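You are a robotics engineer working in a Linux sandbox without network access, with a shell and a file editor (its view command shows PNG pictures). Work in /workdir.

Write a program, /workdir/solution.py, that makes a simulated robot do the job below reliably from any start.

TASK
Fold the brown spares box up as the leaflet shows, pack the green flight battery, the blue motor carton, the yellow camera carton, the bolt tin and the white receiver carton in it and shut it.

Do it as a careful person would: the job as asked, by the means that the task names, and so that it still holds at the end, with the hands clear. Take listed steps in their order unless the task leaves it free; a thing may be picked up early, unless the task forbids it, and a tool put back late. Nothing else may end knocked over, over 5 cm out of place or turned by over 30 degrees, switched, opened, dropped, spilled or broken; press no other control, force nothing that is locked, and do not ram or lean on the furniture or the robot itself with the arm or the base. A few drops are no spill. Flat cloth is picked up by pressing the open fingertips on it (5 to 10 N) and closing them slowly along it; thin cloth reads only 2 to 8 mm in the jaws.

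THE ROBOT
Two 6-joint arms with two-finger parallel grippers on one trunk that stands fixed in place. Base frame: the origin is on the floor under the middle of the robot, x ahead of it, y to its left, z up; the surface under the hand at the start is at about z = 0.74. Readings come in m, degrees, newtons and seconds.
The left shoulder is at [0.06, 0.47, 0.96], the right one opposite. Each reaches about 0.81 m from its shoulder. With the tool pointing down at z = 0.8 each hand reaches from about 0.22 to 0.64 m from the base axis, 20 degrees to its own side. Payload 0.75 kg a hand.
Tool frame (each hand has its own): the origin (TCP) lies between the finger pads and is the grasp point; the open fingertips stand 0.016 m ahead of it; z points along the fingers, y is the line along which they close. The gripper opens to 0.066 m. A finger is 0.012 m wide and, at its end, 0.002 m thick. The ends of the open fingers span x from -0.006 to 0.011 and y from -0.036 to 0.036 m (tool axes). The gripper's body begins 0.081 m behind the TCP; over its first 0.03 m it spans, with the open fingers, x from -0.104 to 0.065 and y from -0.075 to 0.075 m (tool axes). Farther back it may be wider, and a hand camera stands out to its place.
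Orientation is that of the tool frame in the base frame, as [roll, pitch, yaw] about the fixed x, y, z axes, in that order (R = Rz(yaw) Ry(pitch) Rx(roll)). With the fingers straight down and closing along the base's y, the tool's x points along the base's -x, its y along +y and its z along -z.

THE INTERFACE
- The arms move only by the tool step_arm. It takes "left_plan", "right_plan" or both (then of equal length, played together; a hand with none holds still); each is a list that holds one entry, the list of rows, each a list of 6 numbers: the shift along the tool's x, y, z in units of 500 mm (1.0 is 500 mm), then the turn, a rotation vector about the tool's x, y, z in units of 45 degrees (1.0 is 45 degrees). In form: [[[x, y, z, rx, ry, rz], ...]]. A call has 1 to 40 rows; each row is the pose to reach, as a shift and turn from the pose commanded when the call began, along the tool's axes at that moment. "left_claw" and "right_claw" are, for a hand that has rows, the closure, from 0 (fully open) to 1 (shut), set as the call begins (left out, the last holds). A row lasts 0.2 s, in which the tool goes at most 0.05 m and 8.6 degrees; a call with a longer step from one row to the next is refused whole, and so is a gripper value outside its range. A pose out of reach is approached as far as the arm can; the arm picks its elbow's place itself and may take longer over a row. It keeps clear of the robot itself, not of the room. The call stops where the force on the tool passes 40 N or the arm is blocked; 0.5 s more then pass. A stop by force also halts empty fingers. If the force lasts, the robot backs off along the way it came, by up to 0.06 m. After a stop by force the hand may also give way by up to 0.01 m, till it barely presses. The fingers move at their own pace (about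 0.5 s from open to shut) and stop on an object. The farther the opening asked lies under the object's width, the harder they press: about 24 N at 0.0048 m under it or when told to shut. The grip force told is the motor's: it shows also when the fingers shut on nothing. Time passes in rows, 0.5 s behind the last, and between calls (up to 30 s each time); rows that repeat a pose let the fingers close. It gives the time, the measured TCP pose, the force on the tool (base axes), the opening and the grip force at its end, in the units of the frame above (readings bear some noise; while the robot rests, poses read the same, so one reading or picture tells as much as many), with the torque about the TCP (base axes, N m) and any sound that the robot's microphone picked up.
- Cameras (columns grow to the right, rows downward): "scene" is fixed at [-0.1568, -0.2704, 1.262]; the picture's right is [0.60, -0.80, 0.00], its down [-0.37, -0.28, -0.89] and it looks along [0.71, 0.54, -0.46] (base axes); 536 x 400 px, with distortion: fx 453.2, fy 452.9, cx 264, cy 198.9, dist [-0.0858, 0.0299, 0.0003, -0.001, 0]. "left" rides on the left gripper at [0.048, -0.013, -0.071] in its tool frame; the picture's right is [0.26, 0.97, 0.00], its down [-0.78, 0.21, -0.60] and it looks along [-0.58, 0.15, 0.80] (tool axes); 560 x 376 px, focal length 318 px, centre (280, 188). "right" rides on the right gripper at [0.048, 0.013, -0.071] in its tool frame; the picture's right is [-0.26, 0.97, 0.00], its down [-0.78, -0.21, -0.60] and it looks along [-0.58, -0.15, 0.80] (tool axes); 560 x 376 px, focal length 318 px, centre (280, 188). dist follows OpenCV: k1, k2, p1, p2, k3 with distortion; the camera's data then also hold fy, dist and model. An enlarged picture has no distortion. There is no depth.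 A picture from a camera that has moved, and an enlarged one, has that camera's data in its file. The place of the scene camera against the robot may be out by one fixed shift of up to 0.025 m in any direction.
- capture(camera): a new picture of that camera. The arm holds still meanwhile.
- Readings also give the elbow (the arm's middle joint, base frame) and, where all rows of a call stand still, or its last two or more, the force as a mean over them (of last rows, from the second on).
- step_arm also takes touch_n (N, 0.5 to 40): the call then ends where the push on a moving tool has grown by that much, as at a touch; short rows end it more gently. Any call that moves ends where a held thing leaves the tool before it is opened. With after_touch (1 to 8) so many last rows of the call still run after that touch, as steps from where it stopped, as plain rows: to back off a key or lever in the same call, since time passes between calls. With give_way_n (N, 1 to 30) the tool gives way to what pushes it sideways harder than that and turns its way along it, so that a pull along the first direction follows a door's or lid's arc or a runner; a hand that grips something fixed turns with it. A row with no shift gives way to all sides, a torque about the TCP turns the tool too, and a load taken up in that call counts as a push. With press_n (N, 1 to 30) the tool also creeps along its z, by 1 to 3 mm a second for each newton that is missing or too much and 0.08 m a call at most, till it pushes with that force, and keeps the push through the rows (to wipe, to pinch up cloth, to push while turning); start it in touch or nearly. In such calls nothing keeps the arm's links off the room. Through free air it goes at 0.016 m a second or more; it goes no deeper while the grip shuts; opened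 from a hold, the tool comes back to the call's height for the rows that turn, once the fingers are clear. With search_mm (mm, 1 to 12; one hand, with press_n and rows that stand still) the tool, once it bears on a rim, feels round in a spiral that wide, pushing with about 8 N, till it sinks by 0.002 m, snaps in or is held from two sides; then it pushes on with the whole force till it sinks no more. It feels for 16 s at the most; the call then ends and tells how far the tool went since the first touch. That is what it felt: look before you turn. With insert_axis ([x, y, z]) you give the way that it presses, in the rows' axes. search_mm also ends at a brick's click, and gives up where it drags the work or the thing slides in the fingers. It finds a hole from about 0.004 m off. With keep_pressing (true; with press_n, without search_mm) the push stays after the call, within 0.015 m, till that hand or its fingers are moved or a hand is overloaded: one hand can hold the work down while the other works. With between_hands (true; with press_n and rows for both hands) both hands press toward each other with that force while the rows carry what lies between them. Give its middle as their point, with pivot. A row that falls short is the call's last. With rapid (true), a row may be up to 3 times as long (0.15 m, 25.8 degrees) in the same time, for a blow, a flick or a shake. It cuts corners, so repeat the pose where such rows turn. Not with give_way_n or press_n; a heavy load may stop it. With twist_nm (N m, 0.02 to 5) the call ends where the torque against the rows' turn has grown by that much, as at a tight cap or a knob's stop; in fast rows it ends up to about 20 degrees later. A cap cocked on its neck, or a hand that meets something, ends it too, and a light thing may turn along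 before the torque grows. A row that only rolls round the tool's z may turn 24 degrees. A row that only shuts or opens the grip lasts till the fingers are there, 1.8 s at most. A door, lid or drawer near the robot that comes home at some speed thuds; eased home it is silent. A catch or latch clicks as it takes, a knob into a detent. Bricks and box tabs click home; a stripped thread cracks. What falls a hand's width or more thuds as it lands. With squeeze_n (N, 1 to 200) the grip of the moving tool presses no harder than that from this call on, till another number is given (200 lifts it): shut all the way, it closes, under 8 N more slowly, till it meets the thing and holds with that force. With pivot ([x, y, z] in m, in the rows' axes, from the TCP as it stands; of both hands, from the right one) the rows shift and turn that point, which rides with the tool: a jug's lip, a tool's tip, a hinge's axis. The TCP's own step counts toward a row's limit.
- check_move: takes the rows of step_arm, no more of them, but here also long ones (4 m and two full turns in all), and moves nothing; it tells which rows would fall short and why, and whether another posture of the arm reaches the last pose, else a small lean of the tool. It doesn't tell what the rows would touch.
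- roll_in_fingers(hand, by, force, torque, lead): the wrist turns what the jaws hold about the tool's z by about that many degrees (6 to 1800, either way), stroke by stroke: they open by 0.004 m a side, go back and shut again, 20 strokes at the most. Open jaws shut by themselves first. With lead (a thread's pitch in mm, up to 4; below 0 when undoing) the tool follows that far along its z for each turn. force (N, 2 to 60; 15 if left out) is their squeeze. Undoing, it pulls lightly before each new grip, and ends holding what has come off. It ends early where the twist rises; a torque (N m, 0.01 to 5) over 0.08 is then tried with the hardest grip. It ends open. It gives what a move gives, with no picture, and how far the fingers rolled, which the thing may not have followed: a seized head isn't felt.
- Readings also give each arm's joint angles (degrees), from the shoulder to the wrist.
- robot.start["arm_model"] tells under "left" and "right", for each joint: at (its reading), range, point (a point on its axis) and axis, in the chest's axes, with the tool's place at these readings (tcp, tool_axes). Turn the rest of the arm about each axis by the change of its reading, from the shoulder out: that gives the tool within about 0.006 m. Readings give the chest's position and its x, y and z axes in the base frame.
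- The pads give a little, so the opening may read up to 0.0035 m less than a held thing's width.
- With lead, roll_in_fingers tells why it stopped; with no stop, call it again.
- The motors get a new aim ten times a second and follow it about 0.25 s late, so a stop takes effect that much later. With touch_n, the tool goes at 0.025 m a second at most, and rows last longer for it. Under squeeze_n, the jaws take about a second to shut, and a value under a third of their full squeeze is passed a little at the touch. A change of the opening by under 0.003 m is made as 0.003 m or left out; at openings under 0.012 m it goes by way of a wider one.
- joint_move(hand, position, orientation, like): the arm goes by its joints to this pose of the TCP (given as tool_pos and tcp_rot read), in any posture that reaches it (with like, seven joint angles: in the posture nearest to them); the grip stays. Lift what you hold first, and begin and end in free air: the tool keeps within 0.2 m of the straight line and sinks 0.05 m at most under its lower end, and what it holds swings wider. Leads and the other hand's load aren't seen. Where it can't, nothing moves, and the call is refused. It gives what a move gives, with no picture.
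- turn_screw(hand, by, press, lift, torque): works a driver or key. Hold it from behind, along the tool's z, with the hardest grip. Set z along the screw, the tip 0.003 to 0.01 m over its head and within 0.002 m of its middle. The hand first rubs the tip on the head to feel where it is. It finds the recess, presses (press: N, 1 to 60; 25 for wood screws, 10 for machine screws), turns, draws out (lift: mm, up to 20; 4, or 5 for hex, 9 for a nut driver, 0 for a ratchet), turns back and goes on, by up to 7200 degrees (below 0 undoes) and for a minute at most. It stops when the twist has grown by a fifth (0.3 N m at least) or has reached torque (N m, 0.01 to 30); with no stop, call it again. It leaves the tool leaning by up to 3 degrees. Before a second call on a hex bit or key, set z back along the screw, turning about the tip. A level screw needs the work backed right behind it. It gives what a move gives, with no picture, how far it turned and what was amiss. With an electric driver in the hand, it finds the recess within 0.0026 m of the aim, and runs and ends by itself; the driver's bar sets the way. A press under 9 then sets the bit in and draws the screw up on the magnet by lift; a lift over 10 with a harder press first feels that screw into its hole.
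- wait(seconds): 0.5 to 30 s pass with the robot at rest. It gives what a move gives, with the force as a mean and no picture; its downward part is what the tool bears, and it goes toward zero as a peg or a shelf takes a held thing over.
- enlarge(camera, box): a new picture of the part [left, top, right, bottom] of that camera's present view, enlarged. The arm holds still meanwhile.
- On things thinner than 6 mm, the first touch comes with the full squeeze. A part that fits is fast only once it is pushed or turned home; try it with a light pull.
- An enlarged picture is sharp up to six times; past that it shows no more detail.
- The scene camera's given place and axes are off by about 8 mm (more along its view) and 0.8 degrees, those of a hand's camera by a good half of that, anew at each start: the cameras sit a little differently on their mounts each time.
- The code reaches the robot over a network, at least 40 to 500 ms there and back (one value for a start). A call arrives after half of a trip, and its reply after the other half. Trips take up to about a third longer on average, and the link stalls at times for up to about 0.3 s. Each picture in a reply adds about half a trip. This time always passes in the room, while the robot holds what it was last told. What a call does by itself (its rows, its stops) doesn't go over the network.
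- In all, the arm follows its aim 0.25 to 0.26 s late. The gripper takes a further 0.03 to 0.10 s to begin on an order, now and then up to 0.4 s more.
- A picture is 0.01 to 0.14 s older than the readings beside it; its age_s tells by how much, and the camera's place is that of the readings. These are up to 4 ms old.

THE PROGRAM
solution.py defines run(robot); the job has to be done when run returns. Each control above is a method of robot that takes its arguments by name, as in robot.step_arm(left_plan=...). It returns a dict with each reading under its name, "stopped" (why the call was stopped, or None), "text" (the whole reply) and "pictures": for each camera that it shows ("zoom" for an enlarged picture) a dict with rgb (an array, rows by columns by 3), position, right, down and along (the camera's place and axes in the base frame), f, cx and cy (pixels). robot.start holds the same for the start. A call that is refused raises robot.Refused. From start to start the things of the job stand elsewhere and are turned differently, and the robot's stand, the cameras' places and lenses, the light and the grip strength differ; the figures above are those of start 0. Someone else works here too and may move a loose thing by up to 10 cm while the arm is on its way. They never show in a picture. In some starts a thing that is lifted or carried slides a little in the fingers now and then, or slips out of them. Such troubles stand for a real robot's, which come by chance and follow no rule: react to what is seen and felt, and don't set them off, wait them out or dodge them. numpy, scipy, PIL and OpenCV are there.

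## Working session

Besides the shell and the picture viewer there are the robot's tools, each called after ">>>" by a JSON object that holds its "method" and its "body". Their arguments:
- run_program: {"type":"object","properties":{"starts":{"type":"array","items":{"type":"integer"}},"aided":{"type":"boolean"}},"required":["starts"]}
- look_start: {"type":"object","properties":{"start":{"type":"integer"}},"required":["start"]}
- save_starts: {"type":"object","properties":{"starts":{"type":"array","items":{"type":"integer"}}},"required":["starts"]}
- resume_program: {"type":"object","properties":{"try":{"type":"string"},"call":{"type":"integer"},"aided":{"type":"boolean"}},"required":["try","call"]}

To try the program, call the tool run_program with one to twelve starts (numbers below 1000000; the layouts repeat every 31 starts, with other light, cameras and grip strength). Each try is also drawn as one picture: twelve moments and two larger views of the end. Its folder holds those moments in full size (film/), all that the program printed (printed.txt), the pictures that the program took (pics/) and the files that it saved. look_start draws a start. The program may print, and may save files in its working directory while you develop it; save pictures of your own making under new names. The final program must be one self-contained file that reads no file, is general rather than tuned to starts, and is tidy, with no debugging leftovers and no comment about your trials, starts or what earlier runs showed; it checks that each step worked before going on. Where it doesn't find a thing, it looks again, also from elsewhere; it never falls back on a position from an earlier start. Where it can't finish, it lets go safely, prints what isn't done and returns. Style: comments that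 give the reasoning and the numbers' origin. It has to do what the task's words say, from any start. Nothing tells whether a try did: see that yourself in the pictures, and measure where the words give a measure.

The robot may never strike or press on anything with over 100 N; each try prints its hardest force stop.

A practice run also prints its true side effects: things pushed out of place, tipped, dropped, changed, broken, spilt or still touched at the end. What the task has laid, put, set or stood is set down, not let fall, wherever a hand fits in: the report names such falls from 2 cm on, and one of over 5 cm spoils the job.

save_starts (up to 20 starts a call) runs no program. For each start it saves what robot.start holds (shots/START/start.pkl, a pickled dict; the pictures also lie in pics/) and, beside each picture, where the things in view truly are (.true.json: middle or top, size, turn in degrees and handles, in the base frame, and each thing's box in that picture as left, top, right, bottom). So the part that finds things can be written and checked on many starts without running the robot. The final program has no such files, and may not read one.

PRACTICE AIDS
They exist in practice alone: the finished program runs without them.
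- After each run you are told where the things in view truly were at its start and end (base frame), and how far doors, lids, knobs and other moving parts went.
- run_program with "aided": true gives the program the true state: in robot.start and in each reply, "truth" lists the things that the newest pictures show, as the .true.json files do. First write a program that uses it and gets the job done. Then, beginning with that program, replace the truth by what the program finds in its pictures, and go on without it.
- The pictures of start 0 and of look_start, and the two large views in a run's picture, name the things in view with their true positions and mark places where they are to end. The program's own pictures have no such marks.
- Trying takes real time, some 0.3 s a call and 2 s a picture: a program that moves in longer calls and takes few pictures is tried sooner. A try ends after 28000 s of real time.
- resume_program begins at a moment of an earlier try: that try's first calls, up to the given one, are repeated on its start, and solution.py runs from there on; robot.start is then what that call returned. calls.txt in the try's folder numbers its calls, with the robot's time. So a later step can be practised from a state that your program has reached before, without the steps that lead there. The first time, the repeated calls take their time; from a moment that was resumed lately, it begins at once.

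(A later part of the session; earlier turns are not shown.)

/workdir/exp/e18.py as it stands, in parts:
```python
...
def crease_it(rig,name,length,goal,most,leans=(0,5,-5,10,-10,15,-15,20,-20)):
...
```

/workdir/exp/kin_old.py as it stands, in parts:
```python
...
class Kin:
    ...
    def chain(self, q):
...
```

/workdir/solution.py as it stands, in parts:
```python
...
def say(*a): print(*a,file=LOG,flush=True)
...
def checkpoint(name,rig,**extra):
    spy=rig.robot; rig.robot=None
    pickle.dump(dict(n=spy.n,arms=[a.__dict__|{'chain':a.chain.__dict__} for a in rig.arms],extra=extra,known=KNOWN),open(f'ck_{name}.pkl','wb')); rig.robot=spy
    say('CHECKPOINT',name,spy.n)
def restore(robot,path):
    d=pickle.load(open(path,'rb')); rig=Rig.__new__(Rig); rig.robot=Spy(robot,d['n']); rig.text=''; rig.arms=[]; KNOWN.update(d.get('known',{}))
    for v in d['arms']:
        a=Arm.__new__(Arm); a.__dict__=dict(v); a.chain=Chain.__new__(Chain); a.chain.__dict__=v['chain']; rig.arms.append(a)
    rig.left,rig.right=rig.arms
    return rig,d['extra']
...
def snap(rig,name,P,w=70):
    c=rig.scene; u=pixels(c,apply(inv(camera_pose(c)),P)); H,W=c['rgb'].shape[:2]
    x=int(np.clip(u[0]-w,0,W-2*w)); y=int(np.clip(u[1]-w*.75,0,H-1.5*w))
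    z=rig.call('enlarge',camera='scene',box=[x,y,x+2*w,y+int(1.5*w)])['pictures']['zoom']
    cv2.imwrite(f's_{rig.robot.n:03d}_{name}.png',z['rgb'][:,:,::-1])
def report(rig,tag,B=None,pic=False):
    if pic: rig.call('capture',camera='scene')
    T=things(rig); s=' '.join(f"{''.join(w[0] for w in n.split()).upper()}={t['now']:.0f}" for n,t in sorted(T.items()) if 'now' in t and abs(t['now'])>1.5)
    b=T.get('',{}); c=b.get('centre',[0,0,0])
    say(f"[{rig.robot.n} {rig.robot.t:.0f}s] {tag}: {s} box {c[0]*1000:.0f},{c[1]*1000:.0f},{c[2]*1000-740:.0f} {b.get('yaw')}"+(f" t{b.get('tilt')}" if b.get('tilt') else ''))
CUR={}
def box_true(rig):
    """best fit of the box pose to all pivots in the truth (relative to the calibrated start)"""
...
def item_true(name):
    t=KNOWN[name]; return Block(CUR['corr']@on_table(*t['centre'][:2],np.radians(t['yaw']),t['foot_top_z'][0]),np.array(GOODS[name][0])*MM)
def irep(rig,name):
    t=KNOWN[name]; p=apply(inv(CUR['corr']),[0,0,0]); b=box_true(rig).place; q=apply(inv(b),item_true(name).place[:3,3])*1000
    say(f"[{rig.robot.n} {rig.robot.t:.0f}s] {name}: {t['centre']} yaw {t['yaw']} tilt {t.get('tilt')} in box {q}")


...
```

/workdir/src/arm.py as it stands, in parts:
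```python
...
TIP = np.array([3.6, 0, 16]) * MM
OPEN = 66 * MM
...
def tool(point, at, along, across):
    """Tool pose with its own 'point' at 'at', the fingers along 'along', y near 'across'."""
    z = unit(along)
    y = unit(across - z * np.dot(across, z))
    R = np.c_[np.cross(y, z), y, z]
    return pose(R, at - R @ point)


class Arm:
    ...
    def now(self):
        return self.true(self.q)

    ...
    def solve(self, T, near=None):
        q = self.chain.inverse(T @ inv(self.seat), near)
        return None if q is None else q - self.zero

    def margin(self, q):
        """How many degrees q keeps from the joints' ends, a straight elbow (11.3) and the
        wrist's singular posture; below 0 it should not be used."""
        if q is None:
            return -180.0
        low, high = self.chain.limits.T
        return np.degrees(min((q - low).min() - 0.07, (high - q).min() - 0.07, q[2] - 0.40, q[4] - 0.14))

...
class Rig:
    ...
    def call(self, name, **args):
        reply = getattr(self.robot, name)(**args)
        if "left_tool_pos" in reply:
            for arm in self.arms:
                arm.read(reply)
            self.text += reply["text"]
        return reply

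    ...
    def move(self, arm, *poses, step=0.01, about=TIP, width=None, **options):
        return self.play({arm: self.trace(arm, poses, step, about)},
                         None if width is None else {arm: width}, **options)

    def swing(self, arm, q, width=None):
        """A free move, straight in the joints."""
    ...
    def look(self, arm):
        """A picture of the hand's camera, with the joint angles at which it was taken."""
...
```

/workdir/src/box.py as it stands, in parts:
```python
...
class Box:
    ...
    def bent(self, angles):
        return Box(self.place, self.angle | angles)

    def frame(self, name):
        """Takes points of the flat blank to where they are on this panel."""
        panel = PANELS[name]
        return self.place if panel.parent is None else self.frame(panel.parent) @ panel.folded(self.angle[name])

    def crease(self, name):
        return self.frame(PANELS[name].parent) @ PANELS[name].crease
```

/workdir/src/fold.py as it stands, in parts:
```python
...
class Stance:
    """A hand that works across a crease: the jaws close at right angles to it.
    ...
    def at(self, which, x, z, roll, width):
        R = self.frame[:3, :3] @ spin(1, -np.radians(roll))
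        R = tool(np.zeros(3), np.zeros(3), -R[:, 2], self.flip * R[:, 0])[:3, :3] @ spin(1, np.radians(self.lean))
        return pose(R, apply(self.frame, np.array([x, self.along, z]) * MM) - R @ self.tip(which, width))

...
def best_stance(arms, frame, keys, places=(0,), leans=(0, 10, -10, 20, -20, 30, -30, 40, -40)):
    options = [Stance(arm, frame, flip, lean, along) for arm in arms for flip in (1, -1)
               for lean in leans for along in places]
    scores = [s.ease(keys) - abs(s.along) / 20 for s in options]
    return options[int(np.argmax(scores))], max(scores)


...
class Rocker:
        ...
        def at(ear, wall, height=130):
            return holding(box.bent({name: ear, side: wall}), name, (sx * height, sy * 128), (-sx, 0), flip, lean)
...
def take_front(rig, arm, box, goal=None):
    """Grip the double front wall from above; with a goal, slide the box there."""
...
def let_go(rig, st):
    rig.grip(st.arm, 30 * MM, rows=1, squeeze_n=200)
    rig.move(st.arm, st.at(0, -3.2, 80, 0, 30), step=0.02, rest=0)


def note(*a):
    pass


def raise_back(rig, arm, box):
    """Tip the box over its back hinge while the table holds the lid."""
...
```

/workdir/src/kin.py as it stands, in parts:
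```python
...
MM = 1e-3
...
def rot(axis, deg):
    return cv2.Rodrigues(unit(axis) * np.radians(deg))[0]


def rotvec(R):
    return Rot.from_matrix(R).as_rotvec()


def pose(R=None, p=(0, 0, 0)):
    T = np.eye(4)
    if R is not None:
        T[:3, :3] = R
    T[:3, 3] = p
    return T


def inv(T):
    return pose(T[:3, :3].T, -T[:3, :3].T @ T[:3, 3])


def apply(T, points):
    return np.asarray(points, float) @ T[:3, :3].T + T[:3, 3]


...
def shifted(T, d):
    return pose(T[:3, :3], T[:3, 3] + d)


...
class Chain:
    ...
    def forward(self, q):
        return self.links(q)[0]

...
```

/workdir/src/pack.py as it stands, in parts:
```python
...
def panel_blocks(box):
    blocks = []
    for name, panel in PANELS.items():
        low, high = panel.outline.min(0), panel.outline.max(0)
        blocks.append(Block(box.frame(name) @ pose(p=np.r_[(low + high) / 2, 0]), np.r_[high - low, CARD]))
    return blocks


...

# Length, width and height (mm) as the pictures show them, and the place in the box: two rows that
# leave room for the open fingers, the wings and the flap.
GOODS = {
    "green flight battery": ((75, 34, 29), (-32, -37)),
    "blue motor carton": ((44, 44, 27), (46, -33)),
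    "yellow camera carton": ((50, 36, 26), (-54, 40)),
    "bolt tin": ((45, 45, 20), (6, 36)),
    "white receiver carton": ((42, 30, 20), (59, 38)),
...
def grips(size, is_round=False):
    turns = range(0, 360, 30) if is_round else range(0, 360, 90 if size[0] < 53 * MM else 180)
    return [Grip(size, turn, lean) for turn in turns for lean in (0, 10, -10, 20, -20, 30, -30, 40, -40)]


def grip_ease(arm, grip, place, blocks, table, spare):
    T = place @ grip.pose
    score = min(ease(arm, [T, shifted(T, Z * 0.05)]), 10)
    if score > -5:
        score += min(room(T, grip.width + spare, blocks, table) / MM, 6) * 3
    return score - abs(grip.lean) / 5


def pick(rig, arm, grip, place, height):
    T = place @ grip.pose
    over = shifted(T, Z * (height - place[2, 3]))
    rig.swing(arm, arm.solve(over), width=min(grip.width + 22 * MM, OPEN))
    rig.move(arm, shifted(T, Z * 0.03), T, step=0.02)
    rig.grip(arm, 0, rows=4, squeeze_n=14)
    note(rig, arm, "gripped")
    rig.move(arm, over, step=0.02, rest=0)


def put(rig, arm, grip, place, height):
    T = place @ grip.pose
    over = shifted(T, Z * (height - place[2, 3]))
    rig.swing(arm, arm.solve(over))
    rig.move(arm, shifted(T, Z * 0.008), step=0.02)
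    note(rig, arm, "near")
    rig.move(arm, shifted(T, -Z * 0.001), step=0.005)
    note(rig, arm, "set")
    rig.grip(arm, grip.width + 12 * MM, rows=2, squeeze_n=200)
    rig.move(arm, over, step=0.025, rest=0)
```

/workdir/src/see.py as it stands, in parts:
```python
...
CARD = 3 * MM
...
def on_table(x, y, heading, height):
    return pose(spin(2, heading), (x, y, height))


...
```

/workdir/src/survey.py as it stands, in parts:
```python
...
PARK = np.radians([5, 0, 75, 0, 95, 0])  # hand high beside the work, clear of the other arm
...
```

>>> {"method": "resume_program", "body": {"try": "057_start6", "call": 489, "aided": true}}

```text
start 6: the program ran to its end; ended at 1081 s after 109 calls; force stops 0; side effects: none; picture: runs/059_start6/film.png
truly, at the start (base frame, m): brown spares box middle [0.454, 0.377, 0.741], turned 167.0 degrees; green flight battery middle [0.484, -0.095, 0.76], turned -89.0 degrees; brown spares box inside top [0.454, 0.375, 0.743], turned 167.0 degrees; blue motor carton middle [0.354, -0.08, 0.759], turned -88.0 degrees; yellow camera carton middle [0.419, -0.132, 0.759], turned -97.0 degrees; bolt tin middle [0.544, -0.144, 0.756], turned -92.0 degrees; white receiver carton middle [0.59, -0.081, 0.756], turned -98.0 degrees; picking board middle [0.469, -0.107, 0.743], turned -92.0 degrees; brown spares box back wall middle [0.428, 0.263, 0.741], turned to -0.0 degrees (shut 90.0, open 0.0); video goggles middle [0.414, -0.29, 0.766], turned -90.0 degrees; brown spares box lid flap middle [0.378, 0.049, 0.741], turned to 0.0 degrees (shut 90.0, open 0.0); brown spares box lid middle [0.402, 0.154, 0.741], turned to 0.0 degrees (shut 90.0, open 0.0); brown spares box right back ear middle [0.309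, 0.291, 0.741], turned to 0.0 degrees (shut 90.0, open 0.0); brown spares box left back ear middle [0.547, 0.236, 0.741], turned to 0.0 degrees (shut 90.0, open 0.0); brown spares box right lid wing middle [0.293, 0.176, 0.741], turned to 0.0 degrees (shut 90.0, open 0.0); brown spares box left lid wing middle [0.511, 0.125, 0.741], turned to 0.0 degrees (shut 90.0, open 0.0)
truly, at the end (base frame, m): brown spares box middle [0.41, 0.436, 0.741], turned 178.0 degrees; green flight battery middle [0.442, 0.473, 0.757], turned 178.0 degrees; brown spares box inside top [0.41, 0.434, 0.743], turned 178.0 degrees; blue motor carton middle [0.364, 0.471, 0.756], turned 179.0 degrees; yellow camera carton middle [0.461, 0.395, 0.756], turned 178.0 degrees; bolt tin middle [0.403, -0.005, 0.75], turned -1.0 degrees; white receiver carton middle [0.352, 0.401, 0.753], turned -92.0 degrees; brown spares box wall top middle [0.413, 0.524, 0.793], turned to 84.9 degrees (shut 90.0, open 0.0); brown spares box left side middle [0.507, 0.433, 0.767], turned to 89.0 degrees (shut 90.0, open 0.0); brown spares box inner wall middle [0.413, 0.521, 0.768], turned to 94.3 degrees (shut 90.0, open 0.0); brown spares box left front ear middle [0.48, 0.522, 0.768], turned to 89.6 degrees (shut 90.0, open 0.0); brown spares box front wall middle [0.413, 0.528, 0.767], turned to 89.5 degrees (shut 90.0, open 0.0); brown spares box left lid wing middle [0.497, 0.225, 0.823], turned to 82.5 degrees (shut 90.0, open 0.0); brown spares box left back ear middle [0.475, 0.341, 0.767], turned to 81.8 degrees (shut 90.0, open 0.0); brown spares box right side middle [0.313, 0.439, 0.767], turned to 89.0 degrees (shut 90.0, open 0.0); brown spares box right front ear middle [0.345, 0.527, 0.768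], turned to 89.6 degrees (shut 90.0, open 0.0)
truly, parts that move: brown spares box back wall turns from 90 (shut) to 0 (open) degrees: -0 at the start, -0 to 24.7 on the way, 24.3 at the end; brown spares box lid flap turns from 90 (shut) to 0 (open) degrees: 0 at the start, 0 to 100.9 on the way, 100.5 at the end; brown spares box lid turns from 90 (shut) to 0 (open) degrees: 0 at the start, 0 to 4.2 on the way, 4.2 at the end; brown spares box right back ear turns from 90 (shut) to 0 (open) degrees: 0 at the start, 0 to 82 on the way, 82 at the end; brown spares box left back ear turns from 90 (shut) to 0 (open) degrees: 0 at the start, 0 to 81.9 on the way, 81.8 at the end; brown spares box right lid wing turns from 90 (shut) to 0 (open) degrees: 0 at the start, 0 to 82.3 on the way, 82.3 at the end; brown spares box left lid wing turns from 90 (shut) to 0 (open) degrees: 0 at the start, 0 to 82.5 on the way, 82.5 at the end; brown spares box wall top turns from 90 (shut) to 0 (open) degrees: 84.9 at the start, 84.9 to 84.9 on the way, 84.9 at the end
```

```bash
cd /workdir && W=90 ./l 1 700
```

```text
runs/059_start6
green flight battery [0, (26.28828158589689), 28.0] 0 0 180 0
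[494 808s] gripped w=33.5 err=[-2.9 -2.1 -6.4] tip=[-88.6 530.8 11.6]: FW=90 IW=94 LBE=82 
[497 814s] near w=33.5 err=[-1.9 -2.9 -6.2] tip=[ 47.2 438.8 13.8]: FW=90 IW=94 LBE=82 LS=
[498 816s] set w=33.5 err=[-0.7 -0.6 -4.2] tip=[ 46. 436.3 6.9]: FW=90 IW=94 LBE=82 LS=89 
[502 824s] green flight battery: [0.351, 0.003, 0.754] yaw 0.0 tilt 0 in box [ 43.7 434.8 
[505 836s] gripped w=33.5 err=[-1.1 0.8 -5.5] tip=[ 42.6 433.8 6.5]: BW=24 LLW=82 L=4 LF=1
[508 848s] near w=33.5 err=[-0.6 -0.1 -1.3] tip=[-31.3 -37. 21.8]: BW=24 FW=90 IW=94 LBE=8
[509 849s] set w=33.5 err=[-0.7 0.4 -1. ] tip=[-31.2 -37.6 13. ]: BW=24 FW=90 IW=94 LBE=82
[512 852s] green flight battery: [0.442, 0.473, 0.757] yaw 178.0 tilt 0 in box [-31.1 -38.
blue motor carton [0, 28.0, (22.599378716314057)] 270 0 180 0
[515 863s] gripped w=43.3 err=[-1.8 -3. -4.7] tip=[ 40.7 520.6 11.2]: FW=90 IW=94 LBE=82 L
[518 874s] near w=43.3 err=[-2.1 -2.3 -6.1] tip=[ 47.4 437.9 11.8]: FW=90 IW=94 LBE=82 LS=
[519 876s] set w=43.3 err=[-0.5 0.5 -3.3] tip=[ 45.8 434.9 5.7]: FW=90 IW=94 LBE=82 LS=89 
[523 883s] blue motor carton: [0.35, 0.007, 0.753] yaw 0.0 tilt 0 in box [ 44.8 430.6 0. ]
[526 895s] gripped w=43.3 err=[-1.2 -0.2 -2.1] tip=[ 43.8 431. 7.9]: BW=24 LLW=82 L=4 LF=1
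[529 907s] near w=43.3 err=[0. 1.1 0.2] tip=[ 46.1 -34.1 21.2]: BW=24 FW=90 IW=94 LBE=82 L
[530 908s] set w=43.3 err=[-0.7 0. -0. ] tip=[ 46.9 -33. 12. ]: BW=24 FW=90 IW=94 LBE=82 L
[533 911s] blue motor carton: [0.364, 0.471, 0.756] yaw 179.0 tilt 0 in box [ 46.8 -33.6 3
yellow camera carton [0, 28.0, 28.0] 270 0 180 0
[536 921s] gripped w=49.1 err=[-1.7 -2.1 -5.4] tip=[-27.2 569.4 9.6]: FW=90 IW=94 RBE=82 R
[539 932s] near w=49.1 err=[-1.1 -1.1 -2.2] tip=[ 46.4 436.6 14.8]: FW=90 IW=94 LS=89 L=4 
[540 934s] set w=49.1 err=[0.3 1.7 6.3] tip=[ 44.9 433.5 14.4]: FW=90 IW=94 LS=89 L=4 LF=1
[544 942s] yellow camera carton: [0.351, 0.008, 0.753] yaw 0.0 tilt 0 in box [ 43.8 429.6 
[547 954s] gripped w=35.5 err=[-1.3 0.4 -4.1] tip=[ 43. 429.3 4.9]: BW=24 LLW=82 L=4 LF=10
[550 965s] near w=35.5 err=[-0.1 -0.2 -1.2] tip=[-53.8 40.2 18.8]: BW=24 FW=90 IW=94 LBE=8
[551 967s] set w=35.5 err=[-0.5 0.5 -1.8] tip=[-53.3 39.5 9.3]: BW=24 FW=90 IW=94 LBE=82 L
[554 970s] yellow camera carton: [0.461, 0.395, 0.756] yaw 178.0 tilt 0 in box [-52.8 39. 
bolt tin [0, 26.0, 28.0] 270 10 330 0
[557 982s] gripped w=42.5 err=[-2.1 -1.9 -6.1] tip=[-150.9 577.5 6.9]: LBE=82 LLW=82 LS=89
[560 993s] near w=42.5 err=[-2.3 -2.4 -5.5] tip=[ 46.6 438.1 9.4]: BW=24 LBE=82 LFE=90 LLW
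[561 994s] set w=42.5 err=[-0.6 0.2 -4.1] tip=[ 45.1 435.5 1.9]: BW=24 LBE=82 LFE=90 LLW=8
[565 1002s] bolt tin: [0.348, 0.007, 0.75] yaw 0.0 tilt 0 in box [ 46.5 430.7 0. ]
[568 1012s] gripped w=0.0 err=[-0.6 0.5 -3. ] tip=[ 45.2 430.3 4. ]: BW=24 LLW=82 L=4 LF=1
[571 1024s] near w=0.0 err=[-0.2 0.6 -0.9] tip=[ 6.3 35.4 17.1]: BW=24 FW=90 IW=94 LBE=82 
[572 1025s] set w=0.0 err=[-0.5 0.2 -0.3] tip=[ 6.6 35.7 8.7]: BW=24 FW=90 IW=94 LBE=82 LF
[575 1028s] bolt tin: [0.403, -0.005, 0.75] yaw -1.0 tilt 0 in box [ -8.6 440.8 0. ]
white receiver carton [270, (11.89637455716607), (26.830009535159952)] 270 40 90 0
[578 1040s] gripped w=41.0 err=[ 0.4 0.6 -3.3] tip=[-198.2 510.8 9.8]: BW=24 IW=94 LBE=82 
 TXT 581 right hand out of reach, approached as far as the arm can: row 1 (row 1: the arm 
[581 1044s] near w=41.0 err=[-1.2 -0.6 44.6] tip=[ 46. 436.1 59.6]: BW=24 IW=94 LBE=82 LS=
 TXT 582 right hand out of reach, approached as far as the arm can: row 1 (row 1: the arm 
[582 1045s] set w=41.0 err=[-1.2 -0.3 53.7] tip=[ 46. 435.8 59.7]: BW=24 IW=94 LBE=82 LS=8
[586 1054s] white receiver carton: [0.352, 0.004, 0.75] yaw -91.0 tilt 0 in box [ 42.7 433
[589 1065s] gripped w=41.0 err=[-2.2 1.2 -4.7] tip=[ 42.7 432.5 2.3]: BW=24 LLW=82 L=4 LF=
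[592 1074s] near w=41.0 err=[ 0.2 0. -0.3] tip=[58.8 37.9 17.7]: BW=24 FW=90 IW=94 LBE=82 
[593 1075s] set w=41.0 err=[-1.4 0.1 -0.9] tip=[60.5 37.9 8.1]: BW=24 FW=90 IW=94 LBE=82 L
[596 1078s] white receiver carton: [0.352, 0.401, 0.753] yaw -92.0 tilt 0 in box [56.3 36.
CHECKPOINT p 596
```

```bash
cd /workdir && grep "TXT 581" runs/059_start6/log.txt; ls runs/059_start6/film; python3 - <<'E'
import cv2
a=cv2.imread('/workdir/runs/059_start6/film.png'); print(a.shape)
E
```

```text
   TXT 581 right hand out of reach, approached as far as the arm can: row 1 (row 1: the arm would meet the robot's body; short by 0.029 m and 1.0 degrees)
00_798s.png
01_798s.png
02_799s.png
03_824s.png
04_873s.png
05_884s.png
06_931s.png
07_942s.png
08_992s.png
09_1002s.png
10_1055s.png
11_1081s.png
(1000, 1280, 3)
```

View /workdir/runs/059_start6/film.png

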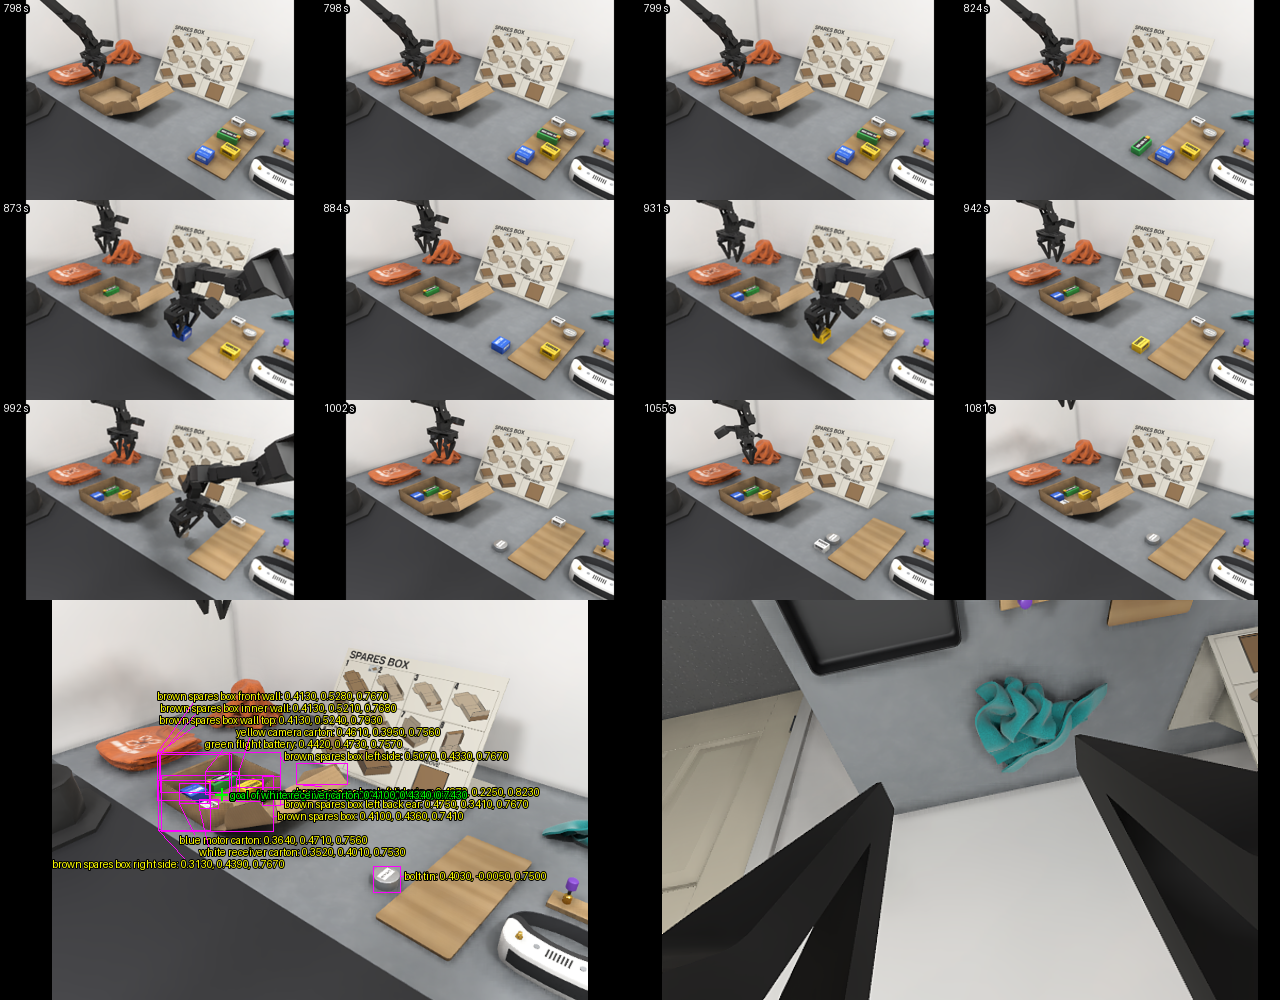

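```bash
cd /workdir
cat > src/shut.py <<'E'
from pack import *
# ---------------------------------------------------------------- shutting

def on_lid(box, st, wall, lid, behind, out=0.0):
    """The point of the lid's outer face that lies 'behind' mm from the flap's crease, as the stance counts."""
    p = apply(box.bent({"back wall": wall, "lid": lid}).frame("lid"), np.array([0, 315.5 - behind, -out]) * MM)
    return apply(inv(st.frame), p)[::2] / MM


def sweep_keys(box, st, last):
    wall, lid = box.angle["back wall"], box.angle["lid"]
    keys = []
    for a in np.linspace(wall, 90 - lid, 6):
        roll = 12 * (90 - lid - a) / (90 - lid - wall)
        x, z = on_lid(box, st, a, lid, -1.5)
        keys.append((st.INNER, x + 24 * np.sin(np.radians(roll)), z - 24 * np.cos(np.radians(roll)), roll, 66))
    keys += [(st.INNER, *on_lid(box, st, 91, a, 23), 0, 66) for a in np.linspace(lid + 5, last, 9)]
    first = keys[0]
    return [(st.INNER, first[1] - 18, first[2] + 70, 12, 66), (st.INNER, first[1] - 6, first[2], 12, 66)] + keys
E
echo "src/box.py src/fold.py src/pack.py src/shut.py" > parts.txt
cat > exp/e35.py <<'E'
from dev import *
def run(robot):
    rig,x=restore(robot,'/workdir/runs/059_start6/ck_p.pkl'); CUR['corr']=x['corr']; rig.scene=x['scene']; L,R=rig.arms
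    rig.call('capture',camera='scene'); box=box_true(rig); fr=box.crease('front wall')
    keys=sweep_keys(box,Stance(L,fr,1,0),90)
    st,e=best_stance([L],fr,keys,leans=(0,10,-10)); say(e,st.flip,st.lean)
    rig.swing(L,L.solve(st.at(*keys[0])),width=OPEN); rig.move(L,st.at(*keys[1]),step=.02); rig.call('capture',camera='scene')
    for i,k in enumerate(keys[2:]):
        rig.move(L,st.at(*k),step=.012,rest=0); note(rig,L,f'{i}')
        if i in (9,11,14): snap(rig,'c',box.place[:3,3]+[0,0,.06],90)
    rig.move(L,shifted(L.goal,Z*.02),shifted(L.goal,Z*.17),step=.02); report(rig,'closed',pic=True); snap(rig,'end',box.place[:3,3]+[0,0,.06],90)
E
./b exp/e35.py
```

```text
(no output)
```

>>> {"method": "resume_program", "body": {"try": "059_start6", "call": 596, "aided": true}}

```text
start 6: the program ran to its end; ended at 1106 s after 25 calls; force stops 0; side effects: none; picture: runs/060_start6/film.png
truly, at the start (base frame, m): brown spares box middle [0.454, 0.377, 0.741], turned 167.0 degrees; green flight battery middle [0.484, -0.095, 0.76], turned -89.0 degrees; brown spares box inside top [0.454, 0.375, 0.743], turned 167.0 degrees; blue motor carton middle [0.354, -0.08, 0.759], turned -88.0 degrees; yellow camera carton middle [0.419, -0.132, 0.759], turned -97.0 degrees; bolt tin middle [0.544, -0.144, 0.756], turned -92.0 degrees; white receiver carton middle [0.59, -0.081, 0.756], turned -98.0 degrees; picking board middle [0.469, -0.107, 0.743], turned -92.0 degrees; brown spares box back wall middle [0.428, 0.263, 0.741], turned to -0.0 degrees (shut 90.0, open 0.0); video goggles middle [0.414, -0.29, 0.766], turned -90.0 degrees; brown spares box lid flap middle [0.378, 0.049, 0.741], turned to 0.0 degrees (shut 90.0, open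 0.0); brown spares box lid middle [0.402, 0.154, 0.741], turned to 0.0 degrees (shut 90.0, open 0.0); brown spares box right back ear middle [0.309, 0.291, 0.741], turned to 0.0 degrees (shut 90.0, open 0.0); brown spares box left back ear middle [0.547, 0.236, 0.741], turned to 0.0 degrees (shut 90.0, open 0.0); brown spares box right lid wing middle [0.293, 0.176, 0.741], turned to 0.0 degrees (shut 90.0, open 0.0); brown spares box left lid wing middle [0.511, 0.125, 0.741], turned to 0.0 degrees (shut 90.0, open 0.0)
truly, at the end (base frame, m): brown spares box middle [0.409, 0.437, 0.741], turned 178.0 degrees; green flight battery middle [0.442, 0.474, 0.757], turned 178.0 degrees; brown spares box inside top [0.409, 0.436, 0.743], turned 178.0 degrees; blue motor carton middle [0.363, 0.472, 0.756], turned 178.0 degrees; yellow camera carton middle [0.463, 0.395, 0.756], turned 178.0 degrees; bolt tin middle [0.404, -0.006, 0.75], turned -2.0 degrees; white receiver carton middle [0.353, 0.403, 0.753], turned -92.0 degrees; brown spares box wall top middle [0.413, 0.526, 0.793], turned to 84.9 degrees (shut 90.0, open 0.0); brown spares box lid flap middle [0.405, 0.333, 0.947], turned to 100.5 degrees (shut 90.0, open 0.0); brown spares box inner wall middle [0.413, 0.522, 0.768], turned to 94.3 degrees (shut 90.0, open 0.0); brown spares box front wall middle [0.413, 0.529, 0.767], turned to 89.5 degrees (shut 90.0, open 0.0); brown spares box right front ear middle [0.345, 0.528, 0.767], turned to 89.6 degrees (shut 90.0, open 0.0); brown spares box left lid wing middle [0.5, 0.328, 0.868], turned to 82.6 degrees (shut 90.0, open 0.0); brown spares box lid middle [0.404, 0.312, 0.865], turned to 44.1 degrees (shut 90.0, open 0.0); brown spares box right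 lid wing middle [0.311, 0.335, 0.868], turned to 82.7 degrees (shut 90.0, open 0.0); brown spares box left side middle [0.506, 0.434, 0.767], turned to 89.2 degrees (shut 90.0, open 0.0)
truly, parts that move: brown spares box back wall turns from 90 (shut) to 0 (open) degrees: -0 at the start, -0 to 90.5 on the way, 90.5 at the end; brown spares box lid flap turns from 90 (shut) to 0 (open) degrees: 0 at the start, 0 to 100.9 on the way, 100.5 at the end; brown spares box lid turns from 90 (shut) to 0 (open) degrees: 0 at the start, 0 to 89.6 on the way, 44.1 at the end; brown spares box right back ear turns from 90 (shut) to 0 (open) degrees: 0 at the start, 0 to 89.2 on the way, 89.2 at the end; brown spares box left back ear turns from 90 (shut) to 0 (open) degrees: 0 at the start, 0 to 90 on the way, 90 at the end; brown spares box right lid wing turns from 90 (shut) to 0 (open) degrees: 0 at the start, 0 to 87.8 on the way, 82.7 at the end; brown spares box left lid wing turns from 90 (shut) to 0 (open) degrees: 0 at the start, 0 to 87.8 on the way, 82.6 at the end; brown spares box wall top turns from 90 (shut) to 0 (open) degrees: 84.9 at the start, 84.9 to 84.9 on the way, 84.9 at the end
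```

```bash
cd /workdir && W=200 ./l 2 500
```

```text
runs/060_start6
20.0 1 0
[601 1084s] 0 w=65.9 err=[ 0.7 -0.9 1.5] tip=[ 0. 255.9 89.4]: BW=24 LBE=82 LLW=82 LS=89 L=4 LF=100 RBE=82 RLW=82 RS=89 box 410,436,1 178.0
[602 1085s] 1 w=65.9 err=[ 1.1 -1.9 2.3] tip=[ -0.5 231.1 128.9]: BW=31 LBE=83 LLW=82 LS=89 L=9 LF=100 RBE=83 RLW=82 RS=89 box 410,436,1 178.0
[603 1087s] 2 w=65.9 err=[ 0.2 -1. 2.3] tip=[ 0.3 196.6 161.1]: BW=44 LBE=86 LLW=82 LS=89 L=9 LF=100 RBE=86 RLW=82 RS=89 box 410,436,1 178.0
[604 1088s] 3 w=65.9 err=[ 0.8 -2. 1.5] tip=[ -0.5 157.7 184.6]: BW=56 LBE=87 LLW=82 LS=89 L=10 LF=100 RBE=87 RLW=82 RS=89 box 410,436,1 178.0
[605 1090s] 4 w=65.9 err=[ 0.9 -1.6 2.2] tip=[ -0.8 112.7 200.2]: BW=67 LBE=88 LLW=82 LS=89 L=12 LF=100 RBE=88 RLW=82 RS=89 box 410,436,1 178.0
[606 1091s] 5 w=65.9 err=[ 0.7 -1.5 2.5] tip=[ -0.3 65.8 205.3]: BW=78 LBE=89 LLW=82 LS=89 L=14 LF=100 RBE=89 RLW=82 RS=89 box 410,436,1 178.0
[607 1092s] 6 w=65.9 err=[ 0.6 -2.2 2.8] tip=[ -0.4 35.4 203.2]: BW=86 LBE=89 LLW=82 LS=89 L=15 LF=100 RBE=89 RLW=82 WT=85 box 410,436,1 178.0
[608 1094s] 7 w=65.9 err=[ 1. -1.5 2.3] tip=[ -0.9 9. 195.9]: BW=90 IW=94 LBE=90 LLW=82 LS=89 L=19 LF=100 RLW=82 WT=85 box 410,436,1 178.0
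[609 1095s] 8 w=65.9 err=[ 0.5 -1.7 0.8] tip=[ -0.8 -14.2 183.5]: FW=89 IW=94 LLW=82 LS=89 L=29 LF=100 RLW=82 RS=89 WT=85 box 409,437,1 178.0
[610 1096s] 9 w=65.9 err=[ 0.7 -1.1 0.8] tip=[ -1. -36.4 168.4]: FW=89 IW=94 LLW=82 LS=89 L=39 LF=100 RFE=90 RLW=82 WT=85 box 409,437,1 178.0
[612 1098s] 10 w=65.9 err=[ 1.4 -1.3 1.1] tip=[ -1.6 -54.6 149.9]: FW=89 IW=94 LLW=86 LS=89 L=49 LF=100 RFE=90 RLW=86 WT=85 box 409,437,1 178.0
[613 1099s] 11 w=65.9 err=[ 1. -0.9 0.6] tip=[ -1.4 -69.9 127.8]: FW=90 IW=94 LLW=87 LS=89 L=59 LF=100 RFE=90 RLW=87 WT=85 box 409,437,1 178.0
[615 1100s] 12 w=65.9 err=[ 0.9 -0.5 0.4] tip=[ -1.3 -81.3 103.6]: FW=90 IW=94 LLW=87 LS=89 L=69 LF=100 RFE=90 RLW=87 WT=85 box 409,437,1 178.0
[616 1102s] 13 w=65.9 err=[ 1.2 -0.6 0.3] tip=[ -1.4 -88. 78. ]: FW=89 IW=94 LLW=88 LS=89 L=80 LF=100 RFE=90 RLW=88 WT=85 box 409,437,1 178.0
[617 1103s] 14 w=65.9 err=[ 0.9 -0.4 1.1] tip=[ -1.2 -90.2 52.4]: FW=90 IW=94 LLW=88 LS=89 L=90 LF=100 RFE=90 RLW=88 WT=85 box 409,437,1 178.0
[620 1106s] closed: FW=90 IW=94 LLW=83 LS=89 L=44 LF=100 RFE=90 RLW=83 WT=85 box 409,437,1 178.0
```

View /workdir/m0.png

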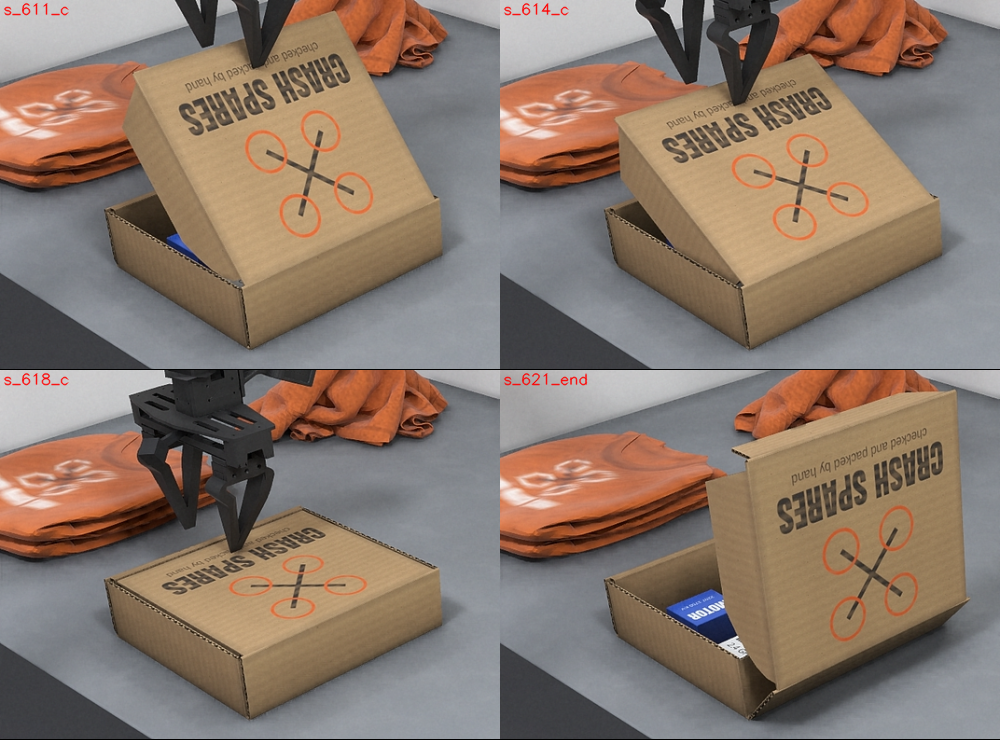

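```bash
cd /workdir
cat > exp/e36.py <<'E'
from dev import *
def run(robot):
    rig,x=restore(robot,'/workdir/runs/055_start6/ck_b.pkl'); CUR['corr']=x['corr']; rig.scene=x['scene']; L,R=rig.arms
    rig.call('capture',camera='scene')
    for A in (R,):
      for y in (0.1,0.0,-0.1,-.2):
        for lean,az in ((0,0),(40,0),(40,50),(40,90)):
            out=rot(Z,az)@X; res=[]
            for xx in (.40,.36,.32,.28,.24,.20):
                T=tool(TIP,np.array([xx,y,.755]),rot(np.cross(out,Z),lean)@-Z,np.cross(Z,out)); q=A.solve(T)
                if A.margin(q)<0: res.append('x'); continue
                D=inv(A.command)@A.chain.forward(q)
                r=robot.check_move(right_plan=[[np.r_[D[:3,3]/.5,np.degrees(rotvec(D[:3,:3]))/45].tolist()]]); rig.robot.n+=1
                res.append('B' if 'body' in r['text'] else 'o' if 'short' in r['text'] else '.')
                if 'shown' not in CUR and 'body' in r['text']: CUR['shown']=1; say({k:v for k,v in r.items() if k!='pictures'})
            say(y,lean,az,''.join(res))
    st=take_front(rig,L,box_true(rig),on_table(.41,.44,np.pi,.74)); let_go(rig,st); report(rig,'moved',pic=True)
    crease_it(rig,'right lid wing',43,80,160)
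    crease_it(rig,'left lid wing',43,80,160,leans=(0,10,-10,20,-20)); checkpoint('w2',rig,**x)
    crease_it(rig,'lid flap',44,35,175,leans=(0,10,-10,20,-20,30,-30)); checkpoint('fl',rig,**x)
    rig.call('capture',camera='scene'); raise_back(rig,L,box_true(rig)); report(rig,'raised',pic=True); checkpoint('k',rig,**x)
    rig.look(R); tz=(CUR['corr']@on_table(.4,0,0,.74))[2,3]
    for name,(size,spot) in GOODS.items():
        box=box_true(rig); it=item_true(name); others=[item_true(n) for n in GOODS if n!=name]+panel_blocks(box); rnd=name=='bolt tin'
        goal=box.place@on_table(spot[0]*MM,spot[1]*MM,np.pi/2*(name[0]=='w'),CARD)
        G=grips(it.size,rnd); a=[grip_ease(R,g,it.place,others,tz,.02) for g in G]; c=[grip_ease(L,g,goal,others,tz,.012) for g in G]
        best=None
        for yaw in range(0,360,30):
            mid=on_table(.37,.01,np.radians(yaw),tz)
            i=max((min(a[k],grip_ease(R,g,mid,others,tz,.012))-30*(apply(mid@g.pose,-Z*.2)[0]<.3),k) for k,g in enumerate(G) if a[k]>max(a)-6)
            j=max((min(c[k],grip_ease(L,g,mid,others,tz,.02)),k) for k,g in enumerate(G) if c[k]>max(c)-6)
            s=min(i[0],j[0])+.1*(i[0]+j[0])
            if best is None or s>best[0]: best=(s,mid,G[i[1]],G[j[1]],yaw,i[0],j[0])
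        s,mid,gr,gl,*info=best
        pick(rig,R,gr,shifted(it.place,Z*.003),tz+.055); put(rig,R,gr,shifted(mid,Z*.003),tz+.055); rig.swing(R,PARK)
        for _ in range(3):
            rig.call('capture',camera='scene'); now=item_true(name).place
            if rnd: now=pose(mid[:3,:3],now[:3,3])
            pick(rig,L,gl,now,tz+.18)
            if L.width>.02: break
        put(rig,L,gl,goal,tz+.18); rig.look(L); irep(rig,name)
    checkpoint('p',rig,**x)
E
sed -i 's/    note(rig, arm, "gripped")//; s/    note(rig, arm, "near")//; s/    note(rig, arm, "set")//' src/pack.py; sed -i '/^$/N;/^\n    rig/D' src/pack.py; ./b exp/e36.py
```

```text
(no output)
```

>>> {"method": "resume_program", "body": {"try": "055_start6", "call": 304, "aided": true}}

```text
start 6: the program crashed; ended at 991 s after 318 calls; force stops 1, the hardest at 40 N; side effects: none; picture: runs/061_start6/film.png
truly, at the start (base frame, m): brown spares box middle [0.454, 0.377, 0.741], turned 167.0 degrees; green flight battery middle [0.484, -0.095, 0.76], turned -89.0 degrees; brown spares box inside top [0.454, 0.375, 0.743], turned 167.0 degrees; blue motor carton middle [0.354, -0.08, 0.759], turned -88.0 degrees; yellow camera carton middle [0.419, -0.132, 0.759], turned -97.0 degrees; bolt tin middle [0.544, -0.144, 0.756], turned -92.0 degrees; white receiver carton middle [0.59, -0.081, 0.756], turned -98.0 degrees; picking board middle [0.469, -0.107, 0.743], turned -92.0 degrees; brown spares box back wall middle [0.428, 0.263, 0.741], turned to -0.0 degrees (shut 90.0, open 0.0); video goggles middle [0.414, -0.29, 0.766], turned -90.0 degrees; brown spares box lid flap middle [0.378, 0.049, 0.741], turned to 0.0 degrees (shut 90.0, open 0.0); brown spares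 box lid middle [0.402, 0.154, 0.741], turned to 0.0 degrees (shut 90.0, open 0.0); brown spares box right back ear middle [0.309, 0.291, 0.741], turned to 0.0 degrees (shut 90.0, open 0.0); brown spares box left back ear middle [0.547, 0.236, 0.741], turned to 0.0 degrees (shut 90.0, open 0.0); brown spares box right lid wing middle [0.293, 0.176, 0.741], turned to 0.0 degrees (shut 90.0, open 0.0); brown spares box left lid wing middle [0.511, 0.125, 0.741], turned to 0.0 degrees (shut 90.0, open 0.0)
truly, at the end (base frame, m): brown spares box middle [0.425, 0.432, 0.741], turned -178.0 degrees; green flight battery middle [0.455, 0.471, 0.757], turned -178.0 degrees; brown spares box inside top [0.425, 0.431, 0.743], turned -178.0 degrees; blue motor carton middle [0.376, 0.465, 0.756], turned -178.0 degrees; yellow camera carton middle [0.479, 0.395, 0.756], turned -178.0 degrees; bolt tin middle [0.422, -0.004, 0.75], turned 12.0 degrees; white receiver carton middle [0.59, -0.081, 0.756], turned -98.0 degrees; brown spares box lid flap middle [0.437, 0.136, 0.865], turned to 41.6 degrees (shut 90.0, open 0.0); brown spares box right lid wing middle [0.338, 0.221, 0.823], turned to 81.8 degrees (shut 90.0, open 0.0); picking board middle [0.469, -0.107, 0.743], turned -92.0 degrees; brown spares box lid middle [0.434, 0.219, 0.804], turned to 4.3 degrees (shut 90.0, open 0.0); brown spares box left lid wing middle [0.528, 0.229, 0.823], turned to 83.0 degrees (shut 90.0, open 0.0); video goggles middle [0.414, -0.29, 0.766], turned -90.0 degrees; purple antenna middle [0.539, -0.26, 0.773], turned -90.0 degrees; brown spares box back wall middle [0.43, 0.318, 0.752], turned to 24.4 degrees (shut 90.0, open 0.0); brown spares box right back ear middle [0.36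, 0.338, 0.767], turned to 81.9 degrees (shut 90.0, open 0.0)
truly, parts that move: brown spares box back wall turns from 90 (shut) to 0 (open) degrees: -0 at the start, -2.7 to 79.9 on the way, 24.4 at the end; brown spares box lid flap turns from 90 (shut) to 0 (open) degrees: 0 at the start, -0.1 to 87.7 on the way, 41.6 at the end; brown spares box lid turns from 90 (shut) to 0 (open) degrees: 0 at the start, -0.6 to 4.3 on the way, 4.3 at the end; brown spares box right back ear turns from 90 (shut) to 0 (open) degrees: 0 at the start, -9 to 153.9 on the way, 81.9 at the end; brown spares box left back ear turns from 90 (shut) to 0 (open) degrees: 0 at the start, -5.9 to 153.3 on the way, 81.8 at the end; brown spares box right lid wing turns from 90 (shut) to 0 (open) degrees: 0 at the start, 0 to 158.7 on the way, 81.8 at the end; brown spares box left lid wing turns from 90 (shut) to 0 (open) degrees: 0 at the start, 0 to 162.5 on the way, 83 at the end; brown spares box wall top turns from 90 (shut) to 0 (open) degrees: 81.1 at the start, 81.1 to 84.7 on the way, 84.7 at the end
Traceback (most recent call last):
  File "solution.py", line 1247, in run
    pick(rig,L,gl,now,tz+.18)
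    ~~~~^^^^^^^^^^^^^^^^^^^^^
  File "solution.py", line 1084, in pick
    rig.swing(arm, arm.solve(over), width=min(grip.width + 22 * MM, OPEN))
    ~~~~~~~~~^^^^^^^^^^^^^^^^^^^^^^^^^^^^^^^^^^^^^^^^^^^^^^^^^^^^^^^^^^^^^
  File "solution.py", line 334, in swing
    path = [arm.aim + (q - arm.aim) * k / n for k in range(n + 1)]
                       ~~^~~~~~~~~
TypeError: unsupported operand type(s) for -: 'NoneType' and 'float'
```

```bash
cd /workdir && W=330 ./l 2 500 | sed 's/LBE=[0-9]* //;s/RBE=[0-9]* //;s/LS=[0-9]* //'; tail -3 runs/061_start6/calls.txt
```

```text
runs/061_start6
{'stopped': None, 'text': "right hand would fall short: row 1 (row 1: the arm would meet the robot's body; short by 0.016 m and 0.0 degrees; no clear posture reaches the last pose from here; it does with the tool turned by [10.0, 11.0, 0.0] degrees about the base axes)", 'right hand would fall short': "row 1 (row 1: the arm woul
0.1 0 0 xxxxxB
0.1 40 0 xxxBBB
0.1 40 50 ...BBB
0.1 40 90 ....BB
0.0 0 0 .....B
0.0 40 0 ...BBB
0.0 40 50 xx.BBB
0.0 40 90 ....BB
-0.1 0 0 .....B
-0.1 40 0 ...BBB
-0.1 40 50 oxoBBB
-0.1 40 90 ....BB
-0.2 0 0 .....B
-0.2 40 0 ...BBB
-0.2 40 50 ..xxxx
-0.2 40 90 ....BB
[393 547s] moved: FW=90 IW=96 LFE=90 RS=89 WT=83 box 413,432,2 180.0
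== right lid wing 1 5 18
[411 571s] right lid wing [0.2, 0.5, 5.1, 27.8, 54.3, 23.4, 23.4, 23.4]: RLW=23 RS=89 box 413,431,2 -180.0
[421 585s] right lid wing [23.4, 23.5, 57.8, 91.5, 44.0, 44.0, 44.0]: RLW=44 RS=89 box 415,430,2 -180.0
[433 602s] right lid wing [44.0, 44.3, 83.4, 118.8, 135.7, 115.2, 87.9, 68.6, 68.6]: RLW=69 RS=89 box 417,429,1 -180.0
 STOP 441 row 1 (left hand): the force on the tool passed its limit a
[444 617s] right lid wing [68.6, 99.6, 119.5, 139.5, 158.7, 109.2]: RLW=82 RS=89 box 430,428,2 -177.0
== left lid wing 1 0 7
[464 646s] left lid wing [1.0, 1.3, 5.6, 28.3, 51.8, 21.7, 21.7, 21.7]: LLW=22 RLW=82 box 426,430,2 -177.0
 STOP 470 row 7 (left hand): the held thing left the tool; the comman
[475 661s] left lid wing [21.7, 21.8, 50.6, 82.6, 42.8, 42.8, 42.7]: LLW=43 RLW=82 box 425,431,2 -178.0
[488 680s] left lid wing [42.7, 48.2, 86.5, 119.4, 137.2, 115.5, 89.2, 70.4, 70.4]: LLW=70 RLW=82 box 426,430,2 -178.0
[499 696s] left lid wing [70.4, 100.3, 119.2, 134.0, 162.5, 112.6, 83.2, 83.1]: LLW=83 RLW=82 box 424,429,2 -178.0
CHECKPOINT w2 500
== lid flap -1 0 16
[518 722s] lid flap [0.5, 1.0, 5.7, 27.7, 51.3, 21.7, 21.7, 21.7]: LLW=83 LF=22 RLW=82 box 424,433,1 -178.0
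[528 735s] lid flap [21.7, 22.0, 56.2, 87.7, 42.2, 42.2, 42.2]: LLW=83 LF=42 RLW=82 box 425,432,2 -178.0
CHECKPOINT fl 529
[533 746s] held 3 [1, -10] w=8.6 err=[-0.6 -0.3 -1.4] tip=[ -4.2 -87.9 17. ]: FW=90 IW=97 LFE=90 RS=89 WT=84 box 425,432,2 -178.0
[534 748s] up w=8.6 err=[ 0.9 -0. 0.8] tip=[ -5.4 -70.4 109.8]: BW=14 FW=90 IW=97 LFE=90 RS=89 WT=84 box 426,417,55 -177.0 t27
[535 750s] up w=9.7 err=[ 1.3 -0. 0.4] tip=[ -5.8 -39.1 169. ]: BW=36 FW=90 IW=96 LFE=90 RS=89 WT=84 box 427,377,89 -178.0 t52
[536 752s] up w=9.4 err=[ 1.3 -0.5 0.7] tip=[ -6.3 8.6 185. ]: BW=80 FW=90 IW=96 LFE=90 RS=89 WT=84 box 428,332,96 -177.0 t83
[538 757s] down w=8.6 err=[ 0.3 0.2 -1.2] tip=[ -4.1 -88.1 17.2]: BW=25 FW=90 IW=96 LFE=90 RS=89 WT=84 box 425,433,2 -178.0
[541 759s] raised: BW=24 FW=90 IW=94 LFE=90 RS=89 WT=85 box 425,433,1 -178.0
CHECKPOINT k 541
[564 819s] green flight battery: [0.455, 0.471, 0.757] yaw -178.0 tilt 0 in box [-31. -37.3 3. ]
[585 880s] blue motor carton: [0.376, 0.465, 0.756] yaw -178.0 tilt 0 in box [ 48.2 -34.2 3. ]
[606 941s] yellow camera carton: [0.479, 0.395, 0.756] yaw -178.0 tilt 0 in box [-52.2 39.3 3. ]
620 987.2 s step_arm
621 990.2 s step_arm
622 990.4 s capture
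```

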